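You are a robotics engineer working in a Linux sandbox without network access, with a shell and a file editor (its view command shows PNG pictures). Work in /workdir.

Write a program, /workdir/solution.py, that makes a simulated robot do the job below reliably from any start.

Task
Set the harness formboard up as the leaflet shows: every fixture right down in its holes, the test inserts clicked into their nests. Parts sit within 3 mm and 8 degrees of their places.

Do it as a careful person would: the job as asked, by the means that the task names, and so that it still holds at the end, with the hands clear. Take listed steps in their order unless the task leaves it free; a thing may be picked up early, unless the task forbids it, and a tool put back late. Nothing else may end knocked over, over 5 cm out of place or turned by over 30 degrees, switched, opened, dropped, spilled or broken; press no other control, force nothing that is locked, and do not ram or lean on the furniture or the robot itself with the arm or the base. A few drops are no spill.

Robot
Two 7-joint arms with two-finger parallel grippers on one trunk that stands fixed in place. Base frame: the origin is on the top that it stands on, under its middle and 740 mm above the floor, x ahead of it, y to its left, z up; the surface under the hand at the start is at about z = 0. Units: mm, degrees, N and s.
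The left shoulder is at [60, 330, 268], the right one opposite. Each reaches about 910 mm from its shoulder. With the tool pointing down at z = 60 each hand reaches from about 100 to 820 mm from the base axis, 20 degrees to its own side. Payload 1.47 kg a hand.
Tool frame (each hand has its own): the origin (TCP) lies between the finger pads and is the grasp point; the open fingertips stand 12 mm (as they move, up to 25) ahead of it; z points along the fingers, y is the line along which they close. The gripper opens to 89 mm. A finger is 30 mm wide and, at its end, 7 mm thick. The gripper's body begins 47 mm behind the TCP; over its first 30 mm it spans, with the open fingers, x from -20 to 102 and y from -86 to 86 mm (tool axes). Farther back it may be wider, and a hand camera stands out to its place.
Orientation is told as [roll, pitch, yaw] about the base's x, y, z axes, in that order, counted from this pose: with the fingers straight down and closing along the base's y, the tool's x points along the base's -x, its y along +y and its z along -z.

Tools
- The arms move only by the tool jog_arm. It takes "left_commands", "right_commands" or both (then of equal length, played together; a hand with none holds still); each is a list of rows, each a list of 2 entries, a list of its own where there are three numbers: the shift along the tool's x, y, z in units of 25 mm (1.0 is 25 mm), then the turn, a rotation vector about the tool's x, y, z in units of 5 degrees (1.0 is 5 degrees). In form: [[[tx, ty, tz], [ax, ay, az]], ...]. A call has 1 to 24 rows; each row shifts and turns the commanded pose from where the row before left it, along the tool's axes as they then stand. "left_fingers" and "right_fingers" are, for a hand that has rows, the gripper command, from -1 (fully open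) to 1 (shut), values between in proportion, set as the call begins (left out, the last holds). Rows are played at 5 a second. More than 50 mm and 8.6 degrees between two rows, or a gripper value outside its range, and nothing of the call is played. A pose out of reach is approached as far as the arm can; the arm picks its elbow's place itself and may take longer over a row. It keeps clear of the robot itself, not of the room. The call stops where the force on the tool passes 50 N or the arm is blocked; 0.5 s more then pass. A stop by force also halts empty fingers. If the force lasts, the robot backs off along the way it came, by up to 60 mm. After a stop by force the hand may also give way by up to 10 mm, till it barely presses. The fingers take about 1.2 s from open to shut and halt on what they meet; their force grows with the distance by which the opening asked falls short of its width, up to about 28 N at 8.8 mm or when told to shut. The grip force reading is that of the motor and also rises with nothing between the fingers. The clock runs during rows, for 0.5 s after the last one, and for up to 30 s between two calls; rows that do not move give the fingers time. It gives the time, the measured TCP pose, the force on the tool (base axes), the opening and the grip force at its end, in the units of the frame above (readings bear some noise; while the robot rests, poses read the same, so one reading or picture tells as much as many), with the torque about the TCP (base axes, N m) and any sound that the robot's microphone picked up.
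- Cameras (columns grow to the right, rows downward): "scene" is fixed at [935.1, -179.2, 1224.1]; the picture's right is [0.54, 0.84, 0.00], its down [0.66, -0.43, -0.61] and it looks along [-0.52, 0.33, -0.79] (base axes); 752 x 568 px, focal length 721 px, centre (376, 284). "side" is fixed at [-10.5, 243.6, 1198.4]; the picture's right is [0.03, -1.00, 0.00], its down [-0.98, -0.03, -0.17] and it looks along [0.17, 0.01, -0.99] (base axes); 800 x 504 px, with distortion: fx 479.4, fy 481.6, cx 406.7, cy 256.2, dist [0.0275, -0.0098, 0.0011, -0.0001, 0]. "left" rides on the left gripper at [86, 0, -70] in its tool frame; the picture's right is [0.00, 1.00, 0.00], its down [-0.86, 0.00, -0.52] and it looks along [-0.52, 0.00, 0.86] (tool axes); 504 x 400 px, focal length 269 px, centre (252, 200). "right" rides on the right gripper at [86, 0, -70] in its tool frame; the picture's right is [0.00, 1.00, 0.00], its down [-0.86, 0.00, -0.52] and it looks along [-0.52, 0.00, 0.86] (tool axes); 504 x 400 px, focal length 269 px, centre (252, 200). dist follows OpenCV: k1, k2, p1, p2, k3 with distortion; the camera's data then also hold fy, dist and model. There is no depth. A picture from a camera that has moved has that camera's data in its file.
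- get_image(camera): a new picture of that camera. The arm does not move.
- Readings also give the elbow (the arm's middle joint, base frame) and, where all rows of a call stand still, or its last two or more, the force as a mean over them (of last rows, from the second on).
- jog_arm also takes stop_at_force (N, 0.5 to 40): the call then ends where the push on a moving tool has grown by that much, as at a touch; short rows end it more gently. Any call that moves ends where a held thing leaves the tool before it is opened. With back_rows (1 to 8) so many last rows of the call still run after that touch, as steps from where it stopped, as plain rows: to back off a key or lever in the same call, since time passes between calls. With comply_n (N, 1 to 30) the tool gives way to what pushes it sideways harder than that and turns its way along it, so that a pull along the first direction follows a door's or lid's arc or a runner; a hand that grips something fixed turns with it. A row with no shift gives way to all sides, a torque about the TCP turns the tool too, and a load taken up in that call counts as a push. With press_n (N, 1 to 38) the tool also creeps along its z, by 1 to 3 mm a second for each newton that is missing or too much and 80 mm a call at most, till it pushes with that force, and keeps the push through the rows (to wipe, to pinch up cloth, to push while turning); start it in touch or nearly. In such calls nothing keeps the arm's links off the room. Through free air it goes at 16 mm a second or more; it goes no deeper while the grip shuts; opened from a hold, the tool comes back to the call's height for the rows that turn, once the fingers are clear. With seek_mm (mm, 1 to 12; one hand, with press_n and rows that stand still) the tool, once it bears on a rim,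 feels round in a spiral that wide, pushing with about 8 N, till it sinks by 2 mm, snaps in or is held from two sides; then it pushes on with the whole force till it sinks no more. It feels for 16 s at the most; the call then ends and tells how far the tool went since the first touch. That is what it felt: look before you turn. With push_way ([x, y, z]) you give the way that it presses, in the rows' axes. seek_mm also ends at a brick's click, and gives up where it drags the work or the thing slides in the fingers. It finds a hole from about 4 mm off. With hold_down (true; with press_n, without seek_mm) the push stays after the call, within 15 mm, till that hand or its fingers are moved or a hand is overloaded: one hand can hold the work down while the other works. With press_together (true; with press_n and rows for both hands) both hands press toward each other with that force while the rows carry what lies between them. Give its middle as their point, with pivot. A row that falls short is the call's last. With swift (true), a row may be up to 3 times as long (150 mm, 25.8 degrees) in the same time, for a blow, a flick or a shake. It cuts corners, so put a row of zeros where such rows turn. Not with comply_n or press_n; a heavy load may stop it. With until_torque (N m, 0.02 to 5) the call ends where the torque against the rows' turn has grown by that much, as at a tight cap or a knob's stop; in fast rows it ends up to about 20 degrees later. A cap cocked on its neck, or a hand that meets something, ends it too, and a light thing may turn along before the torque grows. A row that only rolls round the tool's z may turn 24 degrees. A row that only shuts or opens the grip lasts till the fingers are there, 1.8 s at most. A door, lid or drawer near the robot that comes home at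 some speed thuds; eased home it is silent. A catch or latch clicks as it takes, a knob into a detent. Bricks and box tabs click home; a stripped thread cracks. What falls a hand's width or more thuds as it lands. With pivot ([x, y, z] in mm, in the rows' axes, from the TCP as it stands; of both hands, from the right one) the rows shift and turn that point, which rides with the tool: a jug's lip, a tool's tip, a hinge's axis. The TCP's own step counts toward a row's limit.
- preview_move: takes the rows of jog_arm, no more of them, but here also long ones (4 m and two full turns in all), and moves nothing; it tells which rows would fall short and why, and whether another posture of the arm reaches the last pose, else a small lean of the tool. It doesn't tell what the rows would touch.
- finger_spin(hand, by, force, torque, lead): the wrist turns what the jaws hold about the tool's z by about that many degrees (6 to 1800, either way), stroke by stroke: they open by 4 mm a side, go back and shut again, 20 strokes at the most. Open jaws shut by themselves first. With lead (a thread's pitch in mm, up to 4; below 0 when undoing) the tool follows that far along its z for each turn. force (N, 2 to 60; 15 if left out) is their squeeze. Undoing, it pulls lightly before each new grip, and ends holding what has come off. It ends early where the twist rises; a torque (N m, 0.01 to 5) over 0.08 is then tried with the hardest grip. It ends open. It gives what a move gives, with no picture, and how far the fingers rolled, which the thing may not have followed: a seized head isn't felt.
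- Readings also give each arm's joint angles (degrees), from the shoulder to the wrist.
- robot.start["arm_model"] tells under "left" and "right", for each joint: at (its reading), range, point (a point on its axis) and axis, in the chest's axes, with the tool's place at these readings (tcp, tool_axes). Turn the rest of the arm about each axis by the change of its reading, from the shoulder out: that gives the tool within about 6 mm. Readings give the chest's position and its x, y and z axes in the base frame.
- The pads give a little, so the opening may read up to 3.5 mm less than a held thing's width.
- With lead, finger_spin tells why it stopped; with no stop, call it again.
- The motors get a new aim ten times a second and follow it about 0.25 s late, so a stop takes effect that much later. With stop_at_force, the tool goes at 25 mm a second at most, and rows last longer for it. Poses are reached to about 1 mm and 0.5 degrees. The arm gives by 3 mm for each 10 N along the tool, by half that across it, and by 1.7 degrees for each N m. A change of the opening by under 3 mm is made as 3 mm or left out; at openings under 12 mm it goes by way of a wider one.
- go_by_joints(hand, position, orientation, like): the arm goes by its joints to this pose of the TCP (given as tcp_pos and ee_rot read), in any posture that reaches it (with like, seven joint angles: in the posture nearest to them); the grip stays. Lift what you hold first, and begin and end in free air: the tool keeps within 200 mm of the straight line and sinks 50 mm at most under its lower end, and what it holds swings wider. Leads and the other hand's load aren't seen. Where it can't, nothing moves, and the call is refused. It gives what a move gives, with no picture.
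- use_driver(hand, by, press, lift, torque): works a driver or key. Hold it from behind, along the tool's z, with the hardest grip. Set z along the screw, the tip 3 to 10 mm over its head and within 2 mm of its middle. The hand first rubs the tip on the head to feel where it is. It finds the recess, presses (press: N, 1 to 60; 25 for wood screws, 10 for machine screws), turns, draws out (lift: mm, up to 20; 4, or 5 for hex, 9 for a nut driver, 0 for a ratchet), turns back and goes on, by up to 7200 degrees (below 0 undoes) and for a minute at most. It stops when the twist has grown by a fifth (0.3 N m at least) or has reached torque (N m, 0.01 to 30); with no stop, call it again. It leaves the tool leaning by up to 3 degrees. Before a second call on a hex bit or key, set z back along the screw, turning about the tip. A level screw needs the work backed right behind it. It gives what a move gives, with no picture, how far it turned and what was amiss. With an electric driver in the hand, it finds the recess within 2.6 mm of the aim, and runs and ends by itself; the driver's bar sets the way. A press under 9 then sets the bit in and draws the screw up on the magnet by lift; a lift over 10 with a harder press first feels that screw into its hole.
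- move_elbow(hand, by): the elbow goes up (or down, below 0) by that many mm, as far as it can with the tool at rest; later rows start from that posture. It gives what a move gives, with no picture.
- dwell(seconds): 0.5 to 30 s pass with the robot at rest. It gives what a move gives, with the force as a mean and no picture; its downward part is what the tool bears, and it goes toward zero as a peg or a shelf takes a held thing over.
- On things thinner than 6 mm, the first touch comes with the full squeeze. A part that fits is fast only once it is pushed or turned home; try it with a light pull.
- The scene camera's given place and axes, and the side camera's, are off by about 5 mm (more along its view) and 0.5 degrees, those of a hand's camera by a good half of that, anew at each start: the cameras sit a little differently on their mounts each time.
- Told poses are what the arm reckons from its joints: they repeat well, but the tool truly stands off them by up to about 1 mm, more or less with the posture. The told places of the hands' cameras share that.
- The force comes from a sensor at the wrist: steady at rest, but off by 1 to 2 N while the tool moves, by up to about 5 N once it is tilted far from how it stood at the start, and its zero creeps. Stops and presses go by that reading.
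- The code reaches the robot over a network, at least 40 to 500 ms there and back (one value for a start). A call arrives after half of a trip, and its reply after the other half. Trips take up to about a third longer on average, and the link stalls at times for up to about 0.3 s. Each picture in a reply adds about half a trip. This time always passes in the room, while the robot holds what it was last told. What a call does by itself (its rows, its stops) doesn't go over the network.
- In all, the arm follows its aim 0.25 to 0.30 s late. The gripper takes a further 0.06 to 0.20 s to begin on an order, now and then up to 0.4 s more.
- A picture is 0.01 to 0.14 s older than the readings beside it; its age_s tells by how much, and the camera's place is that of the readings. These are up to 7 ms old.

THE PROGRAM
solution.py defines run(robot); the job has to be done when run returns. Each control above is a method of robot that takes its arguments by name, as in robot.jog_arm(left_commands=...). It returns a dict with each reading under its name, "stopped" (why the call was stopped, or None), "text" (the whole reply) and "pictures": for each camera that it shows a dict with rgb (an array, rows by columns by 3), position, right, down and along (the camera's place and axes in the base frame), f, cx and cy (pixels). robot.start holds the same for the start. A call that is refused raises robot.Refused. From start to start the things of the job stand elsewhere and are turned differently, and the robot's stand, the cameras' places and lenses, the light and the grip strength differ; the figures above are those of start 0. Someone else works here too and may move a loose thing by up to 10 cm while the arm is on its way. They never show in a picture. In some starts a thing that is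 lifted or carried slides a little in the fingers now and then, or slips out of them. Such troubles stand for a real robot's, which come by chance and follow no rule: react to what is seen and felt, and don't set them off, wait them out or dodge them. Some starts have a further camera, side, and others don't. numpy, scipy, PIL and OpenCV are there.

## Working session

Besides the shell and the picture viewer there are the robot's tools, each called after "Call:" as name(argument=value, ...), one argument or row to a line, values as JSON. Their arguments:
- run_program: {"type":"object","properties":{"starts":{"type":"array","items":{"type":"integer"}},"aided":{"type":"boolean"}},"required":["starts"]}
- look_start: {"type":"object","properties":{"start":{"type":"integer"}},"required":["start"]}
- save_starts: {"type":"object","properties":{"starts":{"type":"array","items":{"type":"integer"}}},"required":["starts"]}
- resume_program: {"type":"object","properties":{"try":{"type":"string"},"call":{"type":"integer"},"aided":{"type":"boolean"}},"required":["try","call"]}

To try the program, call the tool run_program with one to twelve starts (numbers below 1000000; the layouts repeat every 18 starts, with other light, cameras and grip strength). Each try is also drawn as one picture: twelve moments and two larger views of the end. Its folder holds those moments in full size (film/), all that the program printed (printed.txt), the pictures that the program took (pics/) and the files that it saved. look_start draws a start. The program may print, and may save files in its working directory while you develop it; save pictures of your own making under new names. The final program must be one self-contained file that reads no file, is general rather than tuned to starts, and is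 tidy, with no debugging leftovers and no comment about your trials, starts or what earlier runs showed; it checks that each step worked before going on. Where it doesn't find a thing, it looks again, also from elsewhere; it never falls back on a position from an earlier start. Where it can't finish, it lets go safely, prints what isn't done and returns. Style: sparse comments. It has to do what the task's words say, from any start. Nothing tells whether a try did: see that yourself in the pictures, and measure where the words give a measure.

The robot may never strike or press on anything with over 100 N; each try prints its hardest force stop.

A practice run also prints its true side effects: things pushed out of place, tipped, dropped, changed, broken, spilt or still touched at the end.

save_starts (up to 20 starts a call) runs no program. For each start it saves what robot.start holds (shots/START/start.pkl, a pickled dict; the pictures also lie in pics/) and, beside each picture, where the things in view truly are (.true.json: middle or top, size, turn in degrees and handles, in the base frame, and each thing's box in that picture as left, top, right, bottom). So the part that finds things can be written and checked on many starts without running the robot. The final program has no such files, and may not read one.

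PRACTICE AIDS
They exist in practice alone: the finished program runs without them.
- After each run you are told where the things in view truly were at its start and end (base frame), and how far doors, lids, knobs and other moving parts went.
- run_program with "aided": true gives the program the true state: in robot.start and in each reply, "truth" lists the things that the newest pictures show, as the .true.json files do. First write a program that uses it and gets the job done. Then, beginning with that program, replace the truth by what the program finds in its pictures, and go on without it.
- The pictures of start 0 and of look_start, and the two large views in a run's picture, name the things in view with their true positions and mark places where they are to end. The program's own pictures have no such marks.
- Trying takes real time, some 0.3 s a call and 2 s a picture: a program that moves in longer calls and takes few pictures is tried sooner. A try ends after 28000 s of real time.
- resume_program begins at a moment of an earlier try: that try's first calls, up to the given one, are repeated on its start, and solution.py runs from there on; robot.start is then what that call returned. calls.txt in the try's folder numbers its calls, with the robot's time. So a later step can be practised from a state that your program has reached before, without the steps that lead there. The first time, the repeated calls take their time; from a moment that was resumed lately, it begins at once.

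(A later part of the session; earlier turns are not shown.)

Call:
run_program(
  starts=[51,52,53,54,55,56,57,58,59,60,61,62],
)

```text
start 51: the program ran to its end; ended at 1462 s after 777 calls; force stops 0; side effects: none; picture: runs/022_start51/film.png
truly, at the start (base frame, mm): orange routing fork middle [120.0, 637.0, 32.0], turned 149.0 degrees; orange routing fork middle [351.0, 559.0, 32.0], turned -56.0 degrees; blue routing fork middle [115.0, 775.0, 32.0], turned -12.0 degrees; blue routing fork middle [477.0, 775.0, 32.0], turned 130.0 degrees; blue routing fork middle [180.0, 558.0, 32.0], turned -1.0 degrees; blue routing fork middle [464.0, 823.0, 32.0], turned 105.0 degrees; corner post middle [563.0, 516.0, 29.0], turned 147.0 degrees; corner sleeve middle [422.0, -52.0, 29.0], turned 149.0 degrees; corner post middle [514.0, 509.0, 29.0], turned -51.0 degrees; corner sleeve middle [219.0, -193.0, 13.0], turned 68.0 degrees; red connector nest middle [411.0, 32.0, 15.0], turned 178.0 degrees; green connector nest middle [240.0, -25.0, 20.0], turned -90.0 degrees; yellow connector nest middle [295.0, -25.0, 20.0], turned -90.0 degrees; test insert middle [439.0, -145.0, 27.0], turned -32.0 degrees; test insert middle [347.0, -30.0, 27.0], turned 92.0 degrees; test insert middle [324.0, -91.0, 27.0], turned 156.0 degrees
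truly, at the end (base frame, mm): orange routing fork middle [325.0, 425.0, 48.0], turned 90.0 degrees; orange routing fork middle [325.0, 360.0, 48.0], turned -89.0 degrees; blue routing fork middle [361.0, 265.0, 48.0], turned 128.0 degrees; blue routing fork middle [250.0, 160.0, 48.0], turned 90.0 degrees; blue routing fork middle [289.0, 265.0, 48.0], turned -128.0 degrees; blue routing fork middle [400.0, 160.0, 48.0], turned -91.0 degrees; corner post middle [271.0, 208.0, 45.0], turned 11.0 degrees; corner sleeve middle [271.0, 208.0, 51.0], turned 175.0 degrees; corner post middle [379.0, 208.0, 45.0], turned 41.0 degrees; corner sleeve middle [379.0, 208.0, 51.0], turned 7.0 degrees; red connector nest middle [325.0, 500.0, 32.0], turned 90.0 degrees; green connector nest middle [400.0, 97.0, 32.0], turned -90.0 degrees; yellow connector nest middle [250.0, 97.0, 32.0], turned -90.0 degrees; test insert middle [325.0, 505.0, 52.0], turned 90.0 degrees; test insert middle [400.0, 92.0, 52.0], turned 90.0 degrees; test insert middle [250.0, 92.0, 52.0], turned 90.0 degrees
All parts are seated.

start 52: the program ran to its end; ended at 1930 s after 940 calls; force stops 0; side effects: none; picture: runs/022_start52/film.png
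truly, at the start (base frame, mm): orange routing fork middle [287.0, 356.0, 32.0], turned 72.0 degrees; orange routing fork middle [269.0, 611.0, 32.0], turned -25.0 degrees; blue routing fork middle [474.0, 325.0, 8.0], turned 150.0 degrees; blue routing fork middle [156.0, 195.0, 32.0], turned 3.0 degrees; blue routing fork middle [104.0, 436.0, 32.0], turned 162.0 degrees; blue routing fork middle [450.0, 469.0, 32.0], turned -5.0 degrees; corner post middle [511.0, 438.0, 29.0], turned 158.0 degrees; corner sleeve middle [349.0, -160.0, 13.0], turned 103.0 degrees; corner post middle [361.0, 625.0, 29.0], turned -135.0 degrees; corner sleeve middle [502.0, -310.0, 13.0], turned -64.0 degrees; red connector nest middle [350.0, -225.0, 20.0], turned -90.0 degrees; green connector nest middle [240.0, -225.0, 20.0], turned -90.0 degrees; yellow connector nest middle [295.0, -225.0, 20.0], turned -90.0 degrees; test insert middle [385.0, -310.0, 27.0], turned -48.0 degrees; test insert middle [258.0, -399.0, 11.0], turned -65.0 degrees; test insert middle [308.0, -305.0, 27.0], turned 98.0 degrees
truly, at the end (base frame, mm): orange routing fork middle [325.0, 225.0, 48.0], turned 90.0 degrees; orange routing fork middle [325.0, 160.0, 48.0], turned 90.0 degrees; blue routing fork middle [289.0, 65.0, 48.0], turned -129.0 degrees; blue routing fork middle [400.0, -40.0, 48.0], turned -90.0 degrees; blue routing fork middle [250.0, -40.0, 48.0], turned -90.0 degrees; blue routing fork middle [360.0, 65.0, 48.0], turned -52.0 degrees; corner post middle [272.0, 9.0, 45.0], turned 105.0 degrees; corner sleeve middle [271.0, 9.0, 51.0], turned -156.0 degrees; corner post middle [379.0, 8.0, 45.0], turned 98.0 degrees; corner sleeve middle [379.0, 8.0, 51.0], turned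 -142.0 degrees; red connector nest middle [325.0, 300.0, 32.0], turned 90.0 degrees; green connector nest middle [400.0, -103.0, 32.0], turned -90.0 degrees; yellow connector nest middle [250.0, -103.0, 32.0], turned -90.0 degrees; test insert middle [250.0, -108.0, 52.0], turned 90.0 degrees; test insert middle [324.0, 305.0, 52.0], turned -90.0 degrees; test insert middle [400.0, -108.0, 52.0], turned 90.0 degrees
All parts are seated.

start 53: the program ran to its end; ended at 2062 s after 924 calls; force stops 0; side effects: none; picture: runs/022_start53/film.png
truly, at the start (base frame, mm): orange routing fork middle [527.0, 321.0, 32.0], turned -176.0 degrees; orange routing fork middle [426.0, 567.0, 32.0], turned -116.0 degrees; blue routing fork middle [148.0, 155.0, 32.0], turned 103.0 degrees; blue routing fork middle [340.0, 361.0, 32.0], turned -40.0 degrees; blue routing fork middle [349.0, 570.0, 32.0], turned -151.0 degrees; blue routing fork middle [80.0, 435.0, 32.0], turned -127.0 degrees; corner post middle [498.0, 409.0, 29.0], turned 63.0 degrees; corner sleeve middle [214.0, -407.0, 13.0], turned 83.0 degrees; corner post middle [562.0, 473.0, 29.0], turned -87.0 degrees; corner sleeve middle [463.0, -310.0, 13.0], turned -88.0 degrees; red connector nest middle [350.0, -225.0, 20.0], turned -90.0 degrees; green connector nest middle [148.0, -167.0, 16.0], turned 17.0 degrees; yellow connector nest middle [288.0, -164.0, 16.0], turned -180.0 degrees; test insert middle [364.0, -284.0, 27.0], turned -82.0 degrees; test insert middle [252.0, -260.0, 27.0], turned -67.0 degrees; test insert middle [303.0, -292.0, 31.0], turned -91.0 degrees
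truly, at the end (base frame, mm): orange routing fork middle [325.0, 225.0, 48.0], turned 90.0 degrees; orange routing fork middle [325.0, 160.0, 48.0], turned -90.0 degrees; blue routing fork middle [400.0, -40.0, 48.0], turned 90.0 degrees; blue routing fork middle [290.0, 65.0, 48.0], turned 52.0 degrees; blue routing fork middle [360.0, 66.0, 48.0], turned 129.0 degrees; blue routing fork middle [250.0, -40.0, 48.0], turned 89.0 degrees; corner post middle [271.0, 8.0, 45.0], turned -51.0 degrees; corner sleeve middle [379.0, 8.0, 51.0], turned 178.0 degrees; corner post middle [379.0, 8.0, 45.0], turned 133.0 degrees; corner sleeve middle [272.0, 8.0, 51.0], turned 85.0 degrees; red connector nest middle [325.0, 300.0, 32.0], turned 90.0 degrees; green connector nest middle [400.0, -103.0, 32.0], turned -91.0 degrees; yellow connector nest middle [250.0, -103.0, 32.0], turned -90.0 degrees; test insert middle [250.0, -108.0, 52.0], turned 90.0 degrees; test insert middle [325.0, 305.0, 52.0], turned -90.0 degrees; test insert middle [400.0, -108.0, 52.0], turned -91.0 degrees
All parts are seated.

start 54: the program ran to its end; ended at 1872 s after 851 calls; force stops 0; side effects: none; picture: runs/022_start54/film.png
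truly, at the start (base frame, mm): orange routing fork middle [17.0, 569.0, 32.0], turned 115.0 degrees; orange routing fork middle [513.0, 686.0, 32.0], turned 14.0 degrees; blue routing fork middle [345.0, 742.0, 32.0], turned 178.0 degrees; blue routing fork middle [522.0, 528.0, 32.0], turned 164.0 degrees; blue routing fork middle [112.0, 655.0, 32.0], turned -179.0 degrees; blue routing fork middle [231.0, 788.0, 32.0], turned -168.0 degrees; corner post middle [367.0, 510.0, 29.0], turned 129.0 degrees; corner sleeve middle [431.0, -59.0, 13.0], turned 53.0 degrees; corner post middle [132.0, 768.0, 29.0], turned 127.0 degrees; corner sleeve middle [252.0, -152.0, 29.0], turned -58.0 degrees; red connector nest middle [300.0, -75.0, 20.0], turned -90.0 degrees; green connector nest middle [132.0, -127.0, 15.0], turned 86.0 degrees; yellow connector nest middle [245.0, -75.0, 20.0], turned -90.0 degrees; test insert middle [345.0, -227.0, 11.0], turned 78.0 degrees; test insert middle [143.0, -229.0, 11.0], turned -178.0 degrees; test insert middle [213.0, -249.0, 11.0], turned -123.0 degrees
truly, at the end (base frame, mm): orange routing fork middle [275.0, 375.0, 48.0], turned 91.0 degrees; orange routing fork middle [275.0, 310.0, 48.0], turned -90.0 degrees; blue routing fork middle [239.0, 215.0, 48.0], turned -129.0 degrees; blue routing fork middle [350.0, 110.0, 48.0], turned 90.0 degrees; blue routing fork middle [311.0, 215.0, 48.0], turned 128.0 degrees; blue routing fork middle [200.0, 110.0, 48.0], turned -90.0 degrees; corner post middle [221.0, 158.0, 45.0], turned 177.0 degrees; corner sleeve middle [221.0, 158.0, 51.0], turned -149.0 degrees; corner post middle [329.0, 158.0, 45.0], turned 15.0 degrees; corner sleeve middle [328.0, 159.0, 51.0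], turned 170.0 degrees; red connector nest middle [275.0, 450.0, 32.0], turned 91.0 degrees; green connector nest middle [350.0, 47.0, 32.0], turned -90.0 degrees; yellow connector nest middle [200.0, 47.0, 32.0], turned -90.0 degrees; test insert middle [350.0, 42.0, 52.0], turned 90.0 degrees; test insert middle [275.0, 455.0, 52.0], turned 91.0 degrees; test insert middle [200.0, 42.0, 52.0], turned -90.0 degrees
All parts are seated.

start 55: the program ran to its end; ended at 1959 s after 982 calls; force stops 0; side effects: none; picture: runs/022_start55/film.png
truly, at the start (base frame, mm): orange routing fork middle [207.0, 594.0, 32.0], turned 85.0 degrees; orange routing fork middle [124.0, 399.0, 32.0], turned 123.0 degrees; blue routing fork middle [49.0, 418.0, 32.0], turned -94.0 degrees; blue routing fork middle [379.0, 361.0, 8.0], turned -179.0 degrees; blue routing fork middle [95.0, 207.0, 32.0], turned 63.0 degrees; blue routing fork middle [569.0, 463.0, 32.0], turned -136.0 degrees; corner post middle [163.0, 547.0, 9.0], turned 88.0 degrees; corner sleeve middle [317.0, -367.0, 13.0], turned -105.0 degrees; corner post middle [400.0, 591.0, 29.0], turned 88.0 degrees; corner sleeve middle [459.0, -159.0, 13.0], turned 97.0 degrees; red connector nest middle [350.0, -225.0, 20.0], turned -90.0 degrees; green connector nest middle [24.0, -133.0, 16.0], turned -84.0 degrees; yellow connector nest middle [255.0, -166.0, 15.0], turned -179.0 degrees; test insert middle [391.0, -311.0, 27.0], turned 62.0 degrees; test insert middle [188.0, -294.0, 11.0], turned 98.0 degrees; test insert middle [258.0, -296.0, 27.0], turned 38.0 degrees
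truly, at the end (base frame, mm): orange routing fork middle [325.0, 160.0, 48.0], turned 90.0 degrees; orange routing fork middle [325.0, 225.0, 48.0], turned 91.0 degrees; blue routing fork middle [400.0, -40.0, 48.0], turned 90.0 degrees; blue routing fork middle [289.0, 65.0, 48.0], turned 52.0 degrees; blue routing fork middle [250.0, -40.0, 48.0], turned 90.0 degrees; blue routing fork middle [360.0, 65.0, 48.0], turned 127.0 degrees; corner post middle [379.0, 9.0, 45.0], turned 75.0 degrees; corner sleeve middle [272.0, 9.0, 51.0], turned 180.0 degrees; corner post middle [272.0, 9.0, 45.0], turned 165.0 degrees; corner sleeve middle [379.0, 9.0, 51.0], turned 45.0 degrees; red connector nest middle [325.0, 300.0, 32.0], turned 90.0 degrees; green connector nest middle [400.0, -103.0, 32.0], turned -90.0 degrees; yellow connector nest middle [250.0, -103.0, 32.0], turned -90.0 degrees; test insert middle [250.0, -108.0, 52.0], turned 90.0 degrees; test insert middle [325.0, 305.0, 52.0], turned -90.0 degrees; test insert middle [400.0, -108.0, 52.0], turned 90.0 degrees
All parts are seated.

start 56: the program did not end by itself; ended at 1083 s after 587 calls; force stops 0; side effects: none; picture: runs/022_start56/film.png
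truly, at the start (base frame, mm): orange routing fork middle [190.0, 359.0, 32.0], turned 83.0 degrees; orange routing fork middle [406.0, 566.0, 32.0], turned -65.0 degrees; blue routing fork middle [569.0, 438.0, 32.0], turned 26.0 degrees; blue routing fork middle [459.0, 424.0, 32.0], turned -45.0 degrees; blue routing fork middle [397.0, 620.0, 32.0], turned 82.0 degrees; blue routing fork middle [151.0, 459.0, 32.0], turned 174.0 degrees; corner post middle [268.0, 356.0, 21.0], turned -67.0 degrees; corner sleeve middle [350.0, -402.0, 13.0], turned -95.0 degrees; corner post middle [418.0, 368.0, 29.0], turned -76.0 degrees; corner sleeve middle [472.0, -183.0, 13.0], turned 87.0 degrees; red connector nest middle [350.0, -225.0, 20.0], turned -90.0 degrees; green connector nest middle [187.0, -284.0, 15.0], turned -107.0 degrees; yellow connector nest middle [295.0, -225.0, 20.0], turned -90.0 degrees; test insert middle [408.0, -390.0, 11.0], turned -84.0 degrees; test insert middle [258.0, -392.0, 11.0], turned 9.0 degrees; test insert middle [333.0, -300.0, 27.0], turned -83.0 degrees
truly, at the end (base frame, mm): orange routing fork middle [190.0, 359.0, 32.0], turned 83.0 degrees; orange routing fork middle [406.0, 566.0, 32.0], turned -65.0 degrees; blue routing fork middle [569.0, 438.0, 32.0], turned 26.0 degrees; blue routing fork middle [459.0, 424.0, 32.0], turned -45.0 degrees; blue routing fork middle [397.0, 620.0, 32.0], turned 82.0 degrees; blue routing fork middle [151.0, 459.0, 32.0], turned 174.0 degrees; corner post middle [271.0, 8.0, 45.0], turned -104.0 degrees; corner sleeve middle [350.0, -402.0, 13.0], turned -95.0 degrees; corner post middle [378.0, 9.0, 45.0], turned 166.0 degrees; corner sleeve middle [472.0, -183.0, 13.0],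 turned 87.0 degrees; red connector nest middle [325.0, 300.0, 32.0], turned 90.0 degrees; green connector nest middle [400.0, -103.0, 32.0], turned -90.0 degrees; yellow connector nest middle [250.0, -103.0, 32.0], turned -90.0 degrees; test insert middle [400.0, -108.0, 52.0], turned 90.0 degrees; test insert middle [325.0, 305.0, 52.0], turned -91.0 degrees; test insert middle [250.0, -108.0, 52.0], turned 89.0 degrees

start 57: the program ran to its end; ended at 1770 s after 914 calls; force stops 0; side effects: none; picture: runs/022_start57/film.png
truly, at the start (base frame, mm): orange routing fork middle [462.0, 713.0, 32.0], turned -71.0 degrees; orange routing fork middle [163.0, 734.0, 8.0], turned 145.0 degrees; blue routing fork middle [472.0, 564.0, 32.0], turned -179.0 degrees; blue routing fork middle [126.0, 580.0, 32.0], turned 161.0 degrees; blue routing fork middle [108.0, 760.0, 32.0], turned 78.0 degrees; blue routing fork middle [569.0, 622.0, 32.0], turned -132.0 degrees; corner post middle [368.0, 823.0, 29.0], turned 33.0 degrees; corner sleeve middle [403.0, -29.0, 29.0], turned 97.0 degrees; corner post middle [343.0, 556.0, 29.0], turned -31.0 degrees; corner sleeve middle [345.0, -200.0, 13.0], turned -68.0 degrees; red connector nest middle [350.0, -25.0, 20.0], turned -90.0 degrees; green connector nest middle [240.0, -25.0, 20.0], turned -90.0 degrees; yellow connector nest middle [295.0, -25.0, 20.0], turned -90.0 degrees; test insert middle [420.0, -191.0, 11.0], turned 162.0 degrees; test insert middle [255.0, -93.0, 27.0], turned 113.0 degrees; test insert middle [367.0, -102.0, 27.0], turned -95.0 degrees
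truly, at the end (base frame, mm): orange routing fork middle [325.0, 360.0, 48.0], turned -90.0 degrees; orange routing fork middle [325.0, 425.0, 48.0], turned 91.0 degrees; blue routing fork middle [250.0, 160.0, 48.0], turned -90.0 degrees; blue routing fork middle [290.0, 265.0, 48.0], turned 52.0 degrees; blue routing fork middle [361.0, 265.0, 48.0], turned 129.0 degrees; blue routing fork middle [400.0, 160.0, 48.0], turned -90.0 degrees; corner post middle [379.0, 208.0, 45.0], turned 15.0 degrees; corner sleeve middle [271.0, 208.0, 51.0], turned -132.0 degrees; corner post middle [271.0, 208.0, 45.0], turned -153.0 degrees; corner sleeve middle [379.0, 208.0, 51.0], turned 8.0 degrees; red connector nest middle [325.0, 500.0, 32.0], turned 90.0 degrees; green connector nest middle [400.0, 97.0, 32.0], turned -90.0 degrees; yellow connector nest middle [250.0, 97.0, 32.0], turned -90.0 degrees; test insert middle [400.0, 92.0, 52.0], turned -90.0 degrees; test insert middle [250.0, 92.0, 52.0], turned 90.0 degrees; test insert middle [325.0, 505.0, 52.0], turned -90.0 degrees
All parts are seated.

start 58: the program ran to its end; ended at 1732 s after 792 calls; force stops 0; side effects: none; picture: runs/022_start58/film.png
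truly, at the start (base frame, mm): orange routing fork middle [113.0, 165.0, 8.0], turned 179.0 degrees; orange routing fork middle [452.0, 198.0, 32.0], turned -174.0 degrees; blue routing fork middle [121.0, -166.0, 32.0], turned -100.0 degrees; blue routing fork middle [66.0, 224.0, 32.0], turned -141.0 degrees; blue routing fork middle [305.0, 253.0, 32.0], turned -77.0 degrees; blue routing fork middle [32.0, -127.0, 32.0], turned -159.0 degrees; corner post middle [514.0, 169.0, 29.0], turned 172.0 degrees; corner sleeve middle [378.0, -675.0, 29.0], turned 88.0 degrees; corner post middle [366.0, 17.0, 29.0], turned -100.0 degrees; corner sleeve middle [97.0, -646.0, 13.0], turned 56.0 degrees; red connector nest middle [300.0, -575.0, 20.0], turned -90.0 degrees; green connector nest middle [57.0, -480.0, 16.0], turned 91.0 degrees; yellow connector nest middle [245.0, -575.0, 20.0], turned -90.0 degrees; test insert middle [266.0, -691.0, 27.0], turned -71.0 degrees; test insert middle [126.0, -692.0, 11.0], turned -5.0 degrees; test insert middle [258.0, -632.0, 27.0], turned -81.0 degrees
truly, at the end (base frame, mm): orange routing fork middle [275.0, -190.0, 48.0], turned -90.0 degrees; orange routing fork middle [275.0, -125.0, 48.0], turned 90.0 degrees; blue routing fork middle [310.0, -285.0, 48.0], turned -52.0 degrees; blue routing fork middle [200.0, -390.0, 48.0], turned -90.0 degrees; blue routing fork middle [350.0, -390.0, 48.0], turned -90.0 degrees; blue routing fork middle [240.0, -285.0, 48.0], turned -128.0 degrees; corner post middle [329.0, -341.0, 45.0], turned -131.0 degrees; corner sleeve middle [329.0, -341.0, 51.0], turned -139.0 degrees; corner post middle [221.0, -341.0, 45.0], turned -16.0 degrees; corner sleeve middle [221.0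, -341.0, 51.0], turned 93.0 degrees; red connector nest middle [275.0, -50.0, 32.0], turned 90.0 degrees; green connector nest middle [350.0, -453.0, 32.0], turned -90.0 degrees; yellow connector nest middle [200.0, -453.0, 32.0], turned -90.0 degrees; test insert middle [275.0, -45.0, 52.0], turned 91.0 degrees; test insert middle [350.0, -458.0, 52.0], turned 91.0 degrees; test insert middle [201.0, -458.0, 52.0], turned -90.0 degrees
All parts are seated.

start 59: the program ran to its end; ended at 2477 s after 1017 calls; force stops 0; side effects: none; picture: runs/022_start59/film.png
truly, at the start (base frame, mm): orange routing fork middle [442.0, -101.0, 32.0], turned 72.0 degrees; orange routing fork middle [22.0, -180.0, 32.0], turned 94.0 degrees; blue routing fork middle [264.0, 282.0, 32.0], turned -27.0 degrees; blue routing fork middle [203.0, 254.0, 32.0], turned 21.0 degrees; blue routing fork middle [49.0, -77.0, 32.0], turned -9.0 degrees; blue routing fork middle [56.0, 213.0, 32.0], turned 78.0 degrees; corner post middle [403.0, 195.0, 29.0], turned 166.0 degrees; corner sleeve middle [193.0, -732.0, 13.0], turned -1.0 degrees; corner post middle [60.0, 108.0, 29.0], turned -168.0 degrees; corner sleeve middle [376.0, -743.0, 13.0], turned -111.0 degrees; red connector nest middle [300.0, -575.0, 20.0], turned -90.0 degrees; green connector nest middle [190.0, -575.0, 20.0], turned -90.0 degrees; yellow connector nest middle [245.0, -575.0, 20.0], turned -90.0 degrees; test insert middle [267.0, -727.0, 11.0], turned -144.0 degrees; test insert middle [107.0, -589.0, 11.0], turned 93.0 degrees; test insert middle [236.0, -640.0, 27.0], turned -138.0 degrees
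truly, at the end (base frame, mm): orange routing fork middle [275.0, -190.0, 48.0], turned 90.0 degrees; orange routing fork middle [275.0, -125.0, 48.0], turned 90.0 degrees; blue routing fork middle [310.0, -285.0, 48.0], turned -51.0 degrees; blue routing fork middle [350.0, -390.0, 48.0], turned 89.0 degrees; blue routing fork middle [200.0, -390.0, 48.0], turned -89.0 degrees; blue routing fork middle [240.0, -285.0, 48.0], turned -127.0 degrees; corner post middle [221.0, -342.0, 45.0], turned 161.0 degrees; corner sleeve middle [221.0, -343.0, 51.0], turned -66.0 degrees; corner post middle [329.0, -342.0, 45.0], turned 135.0 degrees; corner sleeve middle [329.0, -342.0, 51.0], turned 114.0 degrees; red connector nest middle [275.0, -50.0, 32.0], turned 90.0 degrees; green connector nest middle [350.0, -453.0, 32.0], turned -90.0 degrees; yellow connector nest middle [200.0, -453.0, 32.0], turned -90.0 degrees; test insert middle [275.0, -45.0, 52.0], turned 90.0 degrees; test insert middle [350.0, -458.0, 52.0], turned 90.0 degrees; test insert middle [200.0, -458.0, 52.0], turned -89.0 degrees
All parts are seated.

start 60: the program ran to its end; ended at 2014 s after 986 calls; force stops 0; side effects: none; picture: runs/022_start60/film.png
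truly, at the start (base frame, mm): orange routing fork middle [150.0, 44.0, 32.0], turned -151.0 degrees; orange routing fork middle [147.0, 113.0, 32.0], turned 17.0 degrees; blue routing fork middle [65.0, 156.0, 32.0], turned 173.0 degrees; blue routing fork middle [258.0, 435.0, 32.0], turned -34.0 degrees; blue routing fork middle [524.0, 241.0, 32.0], turned -169.0 degrees; blue routing fork middle [273.0, 394.0, 8.0], turned 90.0 degrees; corner post middle [496.0, 283.0, 9.0], turned 87.0 degrees; corner sleeve middle [478.0, -137.0, 13.0], turned -62.0 degrees; corner post middle [101.0, 214.0, 29.0], turned 16.0 degrees; corner sleeve middle [187.0, -522.0, 13.0], turned -33.0 degrees; red connector nest middle [447.0, -362.0, 17.0], turned -175.0 degrees; green connector nest middle [240.0, -425.0, 20.0], turned -90.0 degrees; yellow connector nest middle [309.0, -369.0, 19.0], turned -24.0 degrees; test insert middle [326.0, -445.0, 27.0], turned -94.0 degrees; test insert middle [240.0, -510.0, 31.0], turned -90.0 degrees; test insert middle [332.0, -506.0, 31.0], turned -120.0 degrees
truly, at the end (base frame, mm): orange routing fork middle [325.0, 25.0, 48.0], turned 90.0 degrees; orange routing fork middle [325.0, -40.0, 48.0], turned -90.0 degrees; blue routing fork middle [360.0, -135.0, 48.0], turned -51.0 degrees; blue routing fork middle [290.0, -135.0, 48.0], turned -128.0 degrees; blue routing fork middle [400.0, -240.0, 48.0], turned -90.0 degrees; blue routing fork middle [250.0, -240.0, 48.0], turned -90.0 degrees; corner post middle [271.0, -191.0, 45.0], turned 75.0 degrees; corner sleeve middle [270.0, -191.0, 51.0], turned -3.0 degrees; corner post middle [379.0, -192.0, 45.0], turned 170.0 degrees; corner sleeve middle [379.0, -192.0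, 51.0], turned -2.0 degrees; red connector nest middle [325.0, 100.0, 32.0], turned 90.0 degrees; green connector nest middle [400.0, -303.0, 32.0], turned -90.0 degrees; yellow connector nest middle [251.0, -303.0, 32.0], turned -90.0 degrees; test insert middle [325.0, 105.0, 52.0], turned -90.0 degrees; test insert middle [251.0, -308.0, 52.0], turned -90.0 degrees; test insert middle [400.0, -308.0, 52.0], turned -90.0 degrees
All parts are seated.

start 61: the program ran to its end; ended at 2114 s after 961 calls; force stops 0; side effects: none; picture: runs/022_start61/film.png
truly, at the start (base frame, mm): orange routing fork middle [432.0, 296.0, 8.0], turned -38.0 degrees; orange routing fork middle [27.0, 141.0, 32.0], turned -119.0 degrees; blue routing fork middle [76.0, -11.0, 32.0], turned 179.0 degrees; blue routing fork middle [100.0, -120.0, 32.0], turned 96.0 degrees; blue routing fork middle [275.0, 466.0, 32.0], turned 60.0 degrees; blue routing fork middle [532.0, 247.0, 32.0], turned -19.0 degrees; corner post middle [46.0, 218.0, 29.0], turned -70.0 degrees; corner sleeve middle [291.0, -446.0, 29.0], turned 27.0 degrees; corner post middle [106.0, 413.0, 29.0], turned -12.0 degrees; corner sleeve middle [149.0, -548.0, 13.0], turned 107.0 degrees; red connector nest middle [300.0, -375.0, 20.0], turned -90.0 degrees; green connector nest middle [190.0, -375.0, 20.0], turned -90.0 degrees; yellow connector nest middle [245.0, -375.0, 20.0], turned -90.0 degrees; test insert middle [397.0, -530.0, 11.0], turned -127.0 degrees; test insert middle [198.0, -445.0, 27.0], turned 47.0 degrees; test insert middle [263.0, -531.0, 11.0], turned 50.0 degrees
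truly, at the end (base frame, mm): orange routing fork middle [275.0, 75.0, 48.0], turned 90.0 degrees; orange routing fork middle [275.0, 10.0, 48.0], turned -90.0 degrees; blue routing fork middle [350.0, -190.0, 48.0], turned 90.0 degrees; blue routing fork middle [310.0, -85.0, 48.0], turned -52.0 degrees; blue routing fork middle [239.0, -84.0, 48.0], turned -129.0 degrees; blue routing fork middle [200.0, -190.0, 48.0], turned 90.0 degrees; corner post middle [329.0, -142.0, 45.0], turned -30.0 degrees; corner sleeve middle [328.0, -142.0, 51.0], turned 104.0 degrees; corner post middle [221.0, -142.0, 45.0], turned -165.0 degrees; corner sleeve middle [220.0, -142.0, 51.0], turned -134.0 degrees; red connector nest middle [275.0, 150.0, 32.0], turned 90.0 degrees; green connector nest middle [350.0, -253.0, 32.0], turned -90.0 degrees; yellow connector nest middle [200.0, -253.0, 32.0], turned -90.0 degrees; test insert middle [275.0, 155.0, 52.0], turned 90.0 degrees; test insert middle [350.0, -258.0, 52.0], turned 90.0 degrees; test insert middle [200.0, -258.0, 52.0], turned 90.0 degrees
All parts are seated.

start 62: the program ran to its end; ended at 1547 s after 818 calls; force stops 0; side effects: none; picture: runs/022_start62/film.png
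truly, at the start (base frame, mm): orange routing fork middle [502.0, 664.0, 32.0], turned -126.0 degrees; orange routing fork middle [513.0, 365.0, 32.0], turned 94.0 degrees; blue routing fork middle [325.0, 717.0, 32.0], turned 27.0 degrees; blue routing fork middle [364.0, 452.0, 32.0], turned -79.0 degrees; blue routing fork middle [148.0, 565.0, 32.0], turned 41.0 degrees; blue routing fork middle [162.0, 396.0, 32.0], turned -107.0 degrees; corner post middle [126.0, 681.0, 29.0], turned -151.0 degrees; corner sleeve middle [478.0, -60.0, 13.0], turned -3.0 degrees; corner post middle [235.0, 465.0, 29.0], turned -22.0 degrees; corner sleeve middle [156.0, -220.0, 13.0], turned -61.0 degrees; red connector nest middle [350.0, -125.0, 20.0], turned -90.0 degrees; green connector nest middle [240.0, -125.0, 20.0], turned -90.0 degrees; yellow connector nest middle [295.0, -125.0, 20.0], turned -90.0 degrees; test insert middle [356.0, -281.0, 11.0], turned 123.0 degrees; test insert middle [183.0, -291.0, 11.0], turned -3.0 degrees; test insert middle [266.0, -293.0, 11.0], turned -140.0 degrees
truly, at the end (base frame, mm): orange routing fork middle [325.0, 325.0, 48.0], turned -90.0 degrees; orange routing fork middle [325.0, 260.0, 48.0], turned -90.0 degrees; blue routing fork middle [361.0, 165.0, 48.0], turned -52.0 degrees; blue routing fork middle [400.0, 60.0, 48.0], turned -90.0 degrees; blue routing fork middle [250.0, 60.0, 48.0], turned 90.0 degrees; blue routing fork middle [290.0, 165.0, 48.0], turned -128.0 degrees; corner post middle [379.0, 108.0, 45.0], turned -91.0 degrees; corner sleeve middle [271.0, 108.0, 51.0], turned 136.0 degrees; corner post middle [271.0, 108.0, 45.0], turned -62.0 degrees; corner sleeve middle [379.0, 108.0, 51.0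], turned 78.0 degrees; red connector nest middle [325.0, 400.0, 32.0], turned 90.0 degrees; green connector nest middle [400.0, -3.0, 32.0], turned -90.0 degrees; yellow connector nest middle [250.0, -3.0, 32.0], turned -90.0 degrees; test insert middle [250.0, -8.0, 52.0], turned -90.0 degrees; test insert middle [400.0, -8.0, 52.0], turned -90.0 degrees; test insert middle [325.0, 405.0, 52.0], turned 90.0 degrees
All parts are seated.
```

```bash
cd /workdir; cp solution.py dev/solution_022.py; ls -la runs/022_start56; cat runs/022_start56/printed.txt | tail; tail -12 runs/022_start56/log.txt | cut -c1-220; tail -8 runs/022_start56/calls.txt; dmesg 2>/dev/null | tail -5; free -m; df -h /workdir | tail -1; for s in 51 52 53 54 55 56 57 58 59 60 61 62; do echo == $s $(tail -1 runs/022_start$s/log.txt | cut -c1-60); grep "TROUBLE\|nudge\|make room\|Traceback" runs/022_start$s/log.txt | sed -E 's/ t[0-9]+ w[0-9]+\]/]/; s/TROUBLE //' | cut -c1-110 | head -12; done
```

```text
total 2408
drwxr-xr-x  4 agent agent    4096 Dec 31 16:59 .
drwxr-xr-x 72 agent agent    4096 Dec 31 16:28 ..
-rw-r--r--  1 agent agent   12804 Jan  1  1970 calls.txt
drwxr-xr-x  2 agent agent    4096 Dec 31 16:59 film
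-rw-r--r--  1 agent agent 1583392 Jan  1  1970 film.png
-rw-r--r--  1 agent agent    9869 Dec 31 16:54 log.txt
drwxr-xr-x  2 agent agent    4096 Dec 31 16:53 pics
-rw-r--r--  1 agent agent       0 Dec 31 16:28 printed.txt
-rw-r--r--  1 agent agent  113320 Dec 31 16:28 solution.py
-rw-r--r--  1 agent agent  713254 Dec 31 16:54 views.pkl
[c526 p78 t990 w1482]   board [0.08 0.2  0.02] 0.88
[c526 p78 t990 w1482]   sits post 1 [-0.23 -0.24 -0.06] 1.22 0.68
[c526 p78 t990 w1486] plan post [268.11 356.34  20.8 ] [0.08 0.76 0.65] slot 7 cost 2.3
[c539 p79 t1016 w1509] pick post right 10 6.0 tilt 20 seen [0.29 0.24 0.07] 0.0 0.57 0.8 
[c546 p79 t1027 w1517]   grasp True [ 0.28 -0.51  0.24] 9.6
[c553 p80 t1038 w1530]   board [-0.29 -0.33 -0.04] 0.8
[c553 p80 t1038 w1531]   load 1 [ 0.43 -0.43  0.61] [-0.41 -1.55  0.24] 0.6
[c555 p80 t1041 w1535]   lower [-0.34 -0.08 14.75] False height 4.15 rise 0.5 [ 1.4  1.2 -0.3]
[c555 p80 t1041 w1535]   in [-0.23  0.49  4.09] 0.21
[c561 p81 t1048 w1542]   board [-0.44 -0.03 -0.12] 0.85
[c561 p81 t1048 w1542]   sits post 1 [0.02 0.04 0.3 ] 0.98 0.61
[c561 p81 t1048 w1579] plan sleeve [ 471.53 -183.46   13.13] [-0. -0.  1.] slot 8 cost 1.1
580 1045.4 s jog_arm
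581 1046.7 s jog_arm
582 1047.8 s dwell
583 1047.9 s get_image
584 1076.2 s jog_arm
585 1079.5 s go_by_joints
586 1081.3 s go_by_joints
587 1083.2 s go_by_joints
               total        used        free      shared  buff/cache   available
Mem:            3984         321        3711          13         150        3663
Swap:              0           0           0
/dev/vda        252G  5.2G   76G   7% /
== 51 [c742 p110 t1462 w2232] PRINT All parts are seated.
== 52 [c903 p126 t1930 w2709] PRINT All parts are seated.
== 53 [c888 p135 t2062 w2847] PRINT All parts are seated.
[c630 p97] the left arm was stopped on its way: stopped (left hand): the held thing left the tool; the command
== 54 [c813 p114 t1872 w2699] PRINT All parts are seated.
== 55 [c940 p139 t1959 w2775] PRINT All parts are seated.
[c301 p57] the insert was not gripped
== 56 [c561 p81 t1048 w1579] plan sleeve [ 471.53 -183.46 13.13]
== 57 [c872 p130 t1770 w2688] PRINT All parts are seated.
[c279 p53] the left arm was stopped on its way: stopped (left hand): the held thing left the tool; the command
[c619 p92] the orange fork did not come up
[c724 p106] the left arm was stopped on its way: stopped (left hand): the held thing left the tool; the comman
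== 58 [c757 p107 t1732 w2541] PRINT All parts are seated.
== 59 [c977 p152 t2477 w3192] PRINT All parts are seated.
[c559 p90] the sleeve was not gripped
[c837 p129] the left arm was stopped on its way: stopped (left hand): the held thing left the tool; the comman
== 60 [c941 p129 t2014 w2896] PRINT All parts are seated.
[c631 p87] the blue fork met something over its seat
[c757 p103] the blue fork did not come up
== 61 [c918 p126 t2114 w2990] PRINT All parts are seated.
[c693 p94] the orange fork slipped out
== 62 [c780 p115 t1547 w2413] PRINT All parts are seated.
```

```bash
cd /workdir; wc -l dev/src/* dev/debug.py solution.py; free -m; ls runs | tail -20
```

```text
    84 dev/src/a_geom.py
   178 dev/src/b_models.py
   200 dev/src/c_vision.py
   117 dev/src/d_kin.py
    79 dev/src/e_find.py
   169 dev/src/f_parts.py
   302 dev/src/g_arm.py
   198 dev/src/h_cell.py
    56 dev/src/i_grips.py
   257 dev/src/j_plan.py
   474 dev/src/k_job.py
    10 dev/src/z_run.py
    85 dev/debug.py
  2209 solution.py
  4418 total
               total        used        free      shared  buff/cache   available
Mem:            3984         326        3704          13         154        3658
Swap:              0           0           0
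021_start30
021_start33
021_start36
021_start44
021_start46
021_start47
021_start49
021_start50
022_start51
022_start52
022_start53
022_start54
022_start55
022_start56
022_start57
022_start58
022_start59
022_start60
022_start61
022_start62
```

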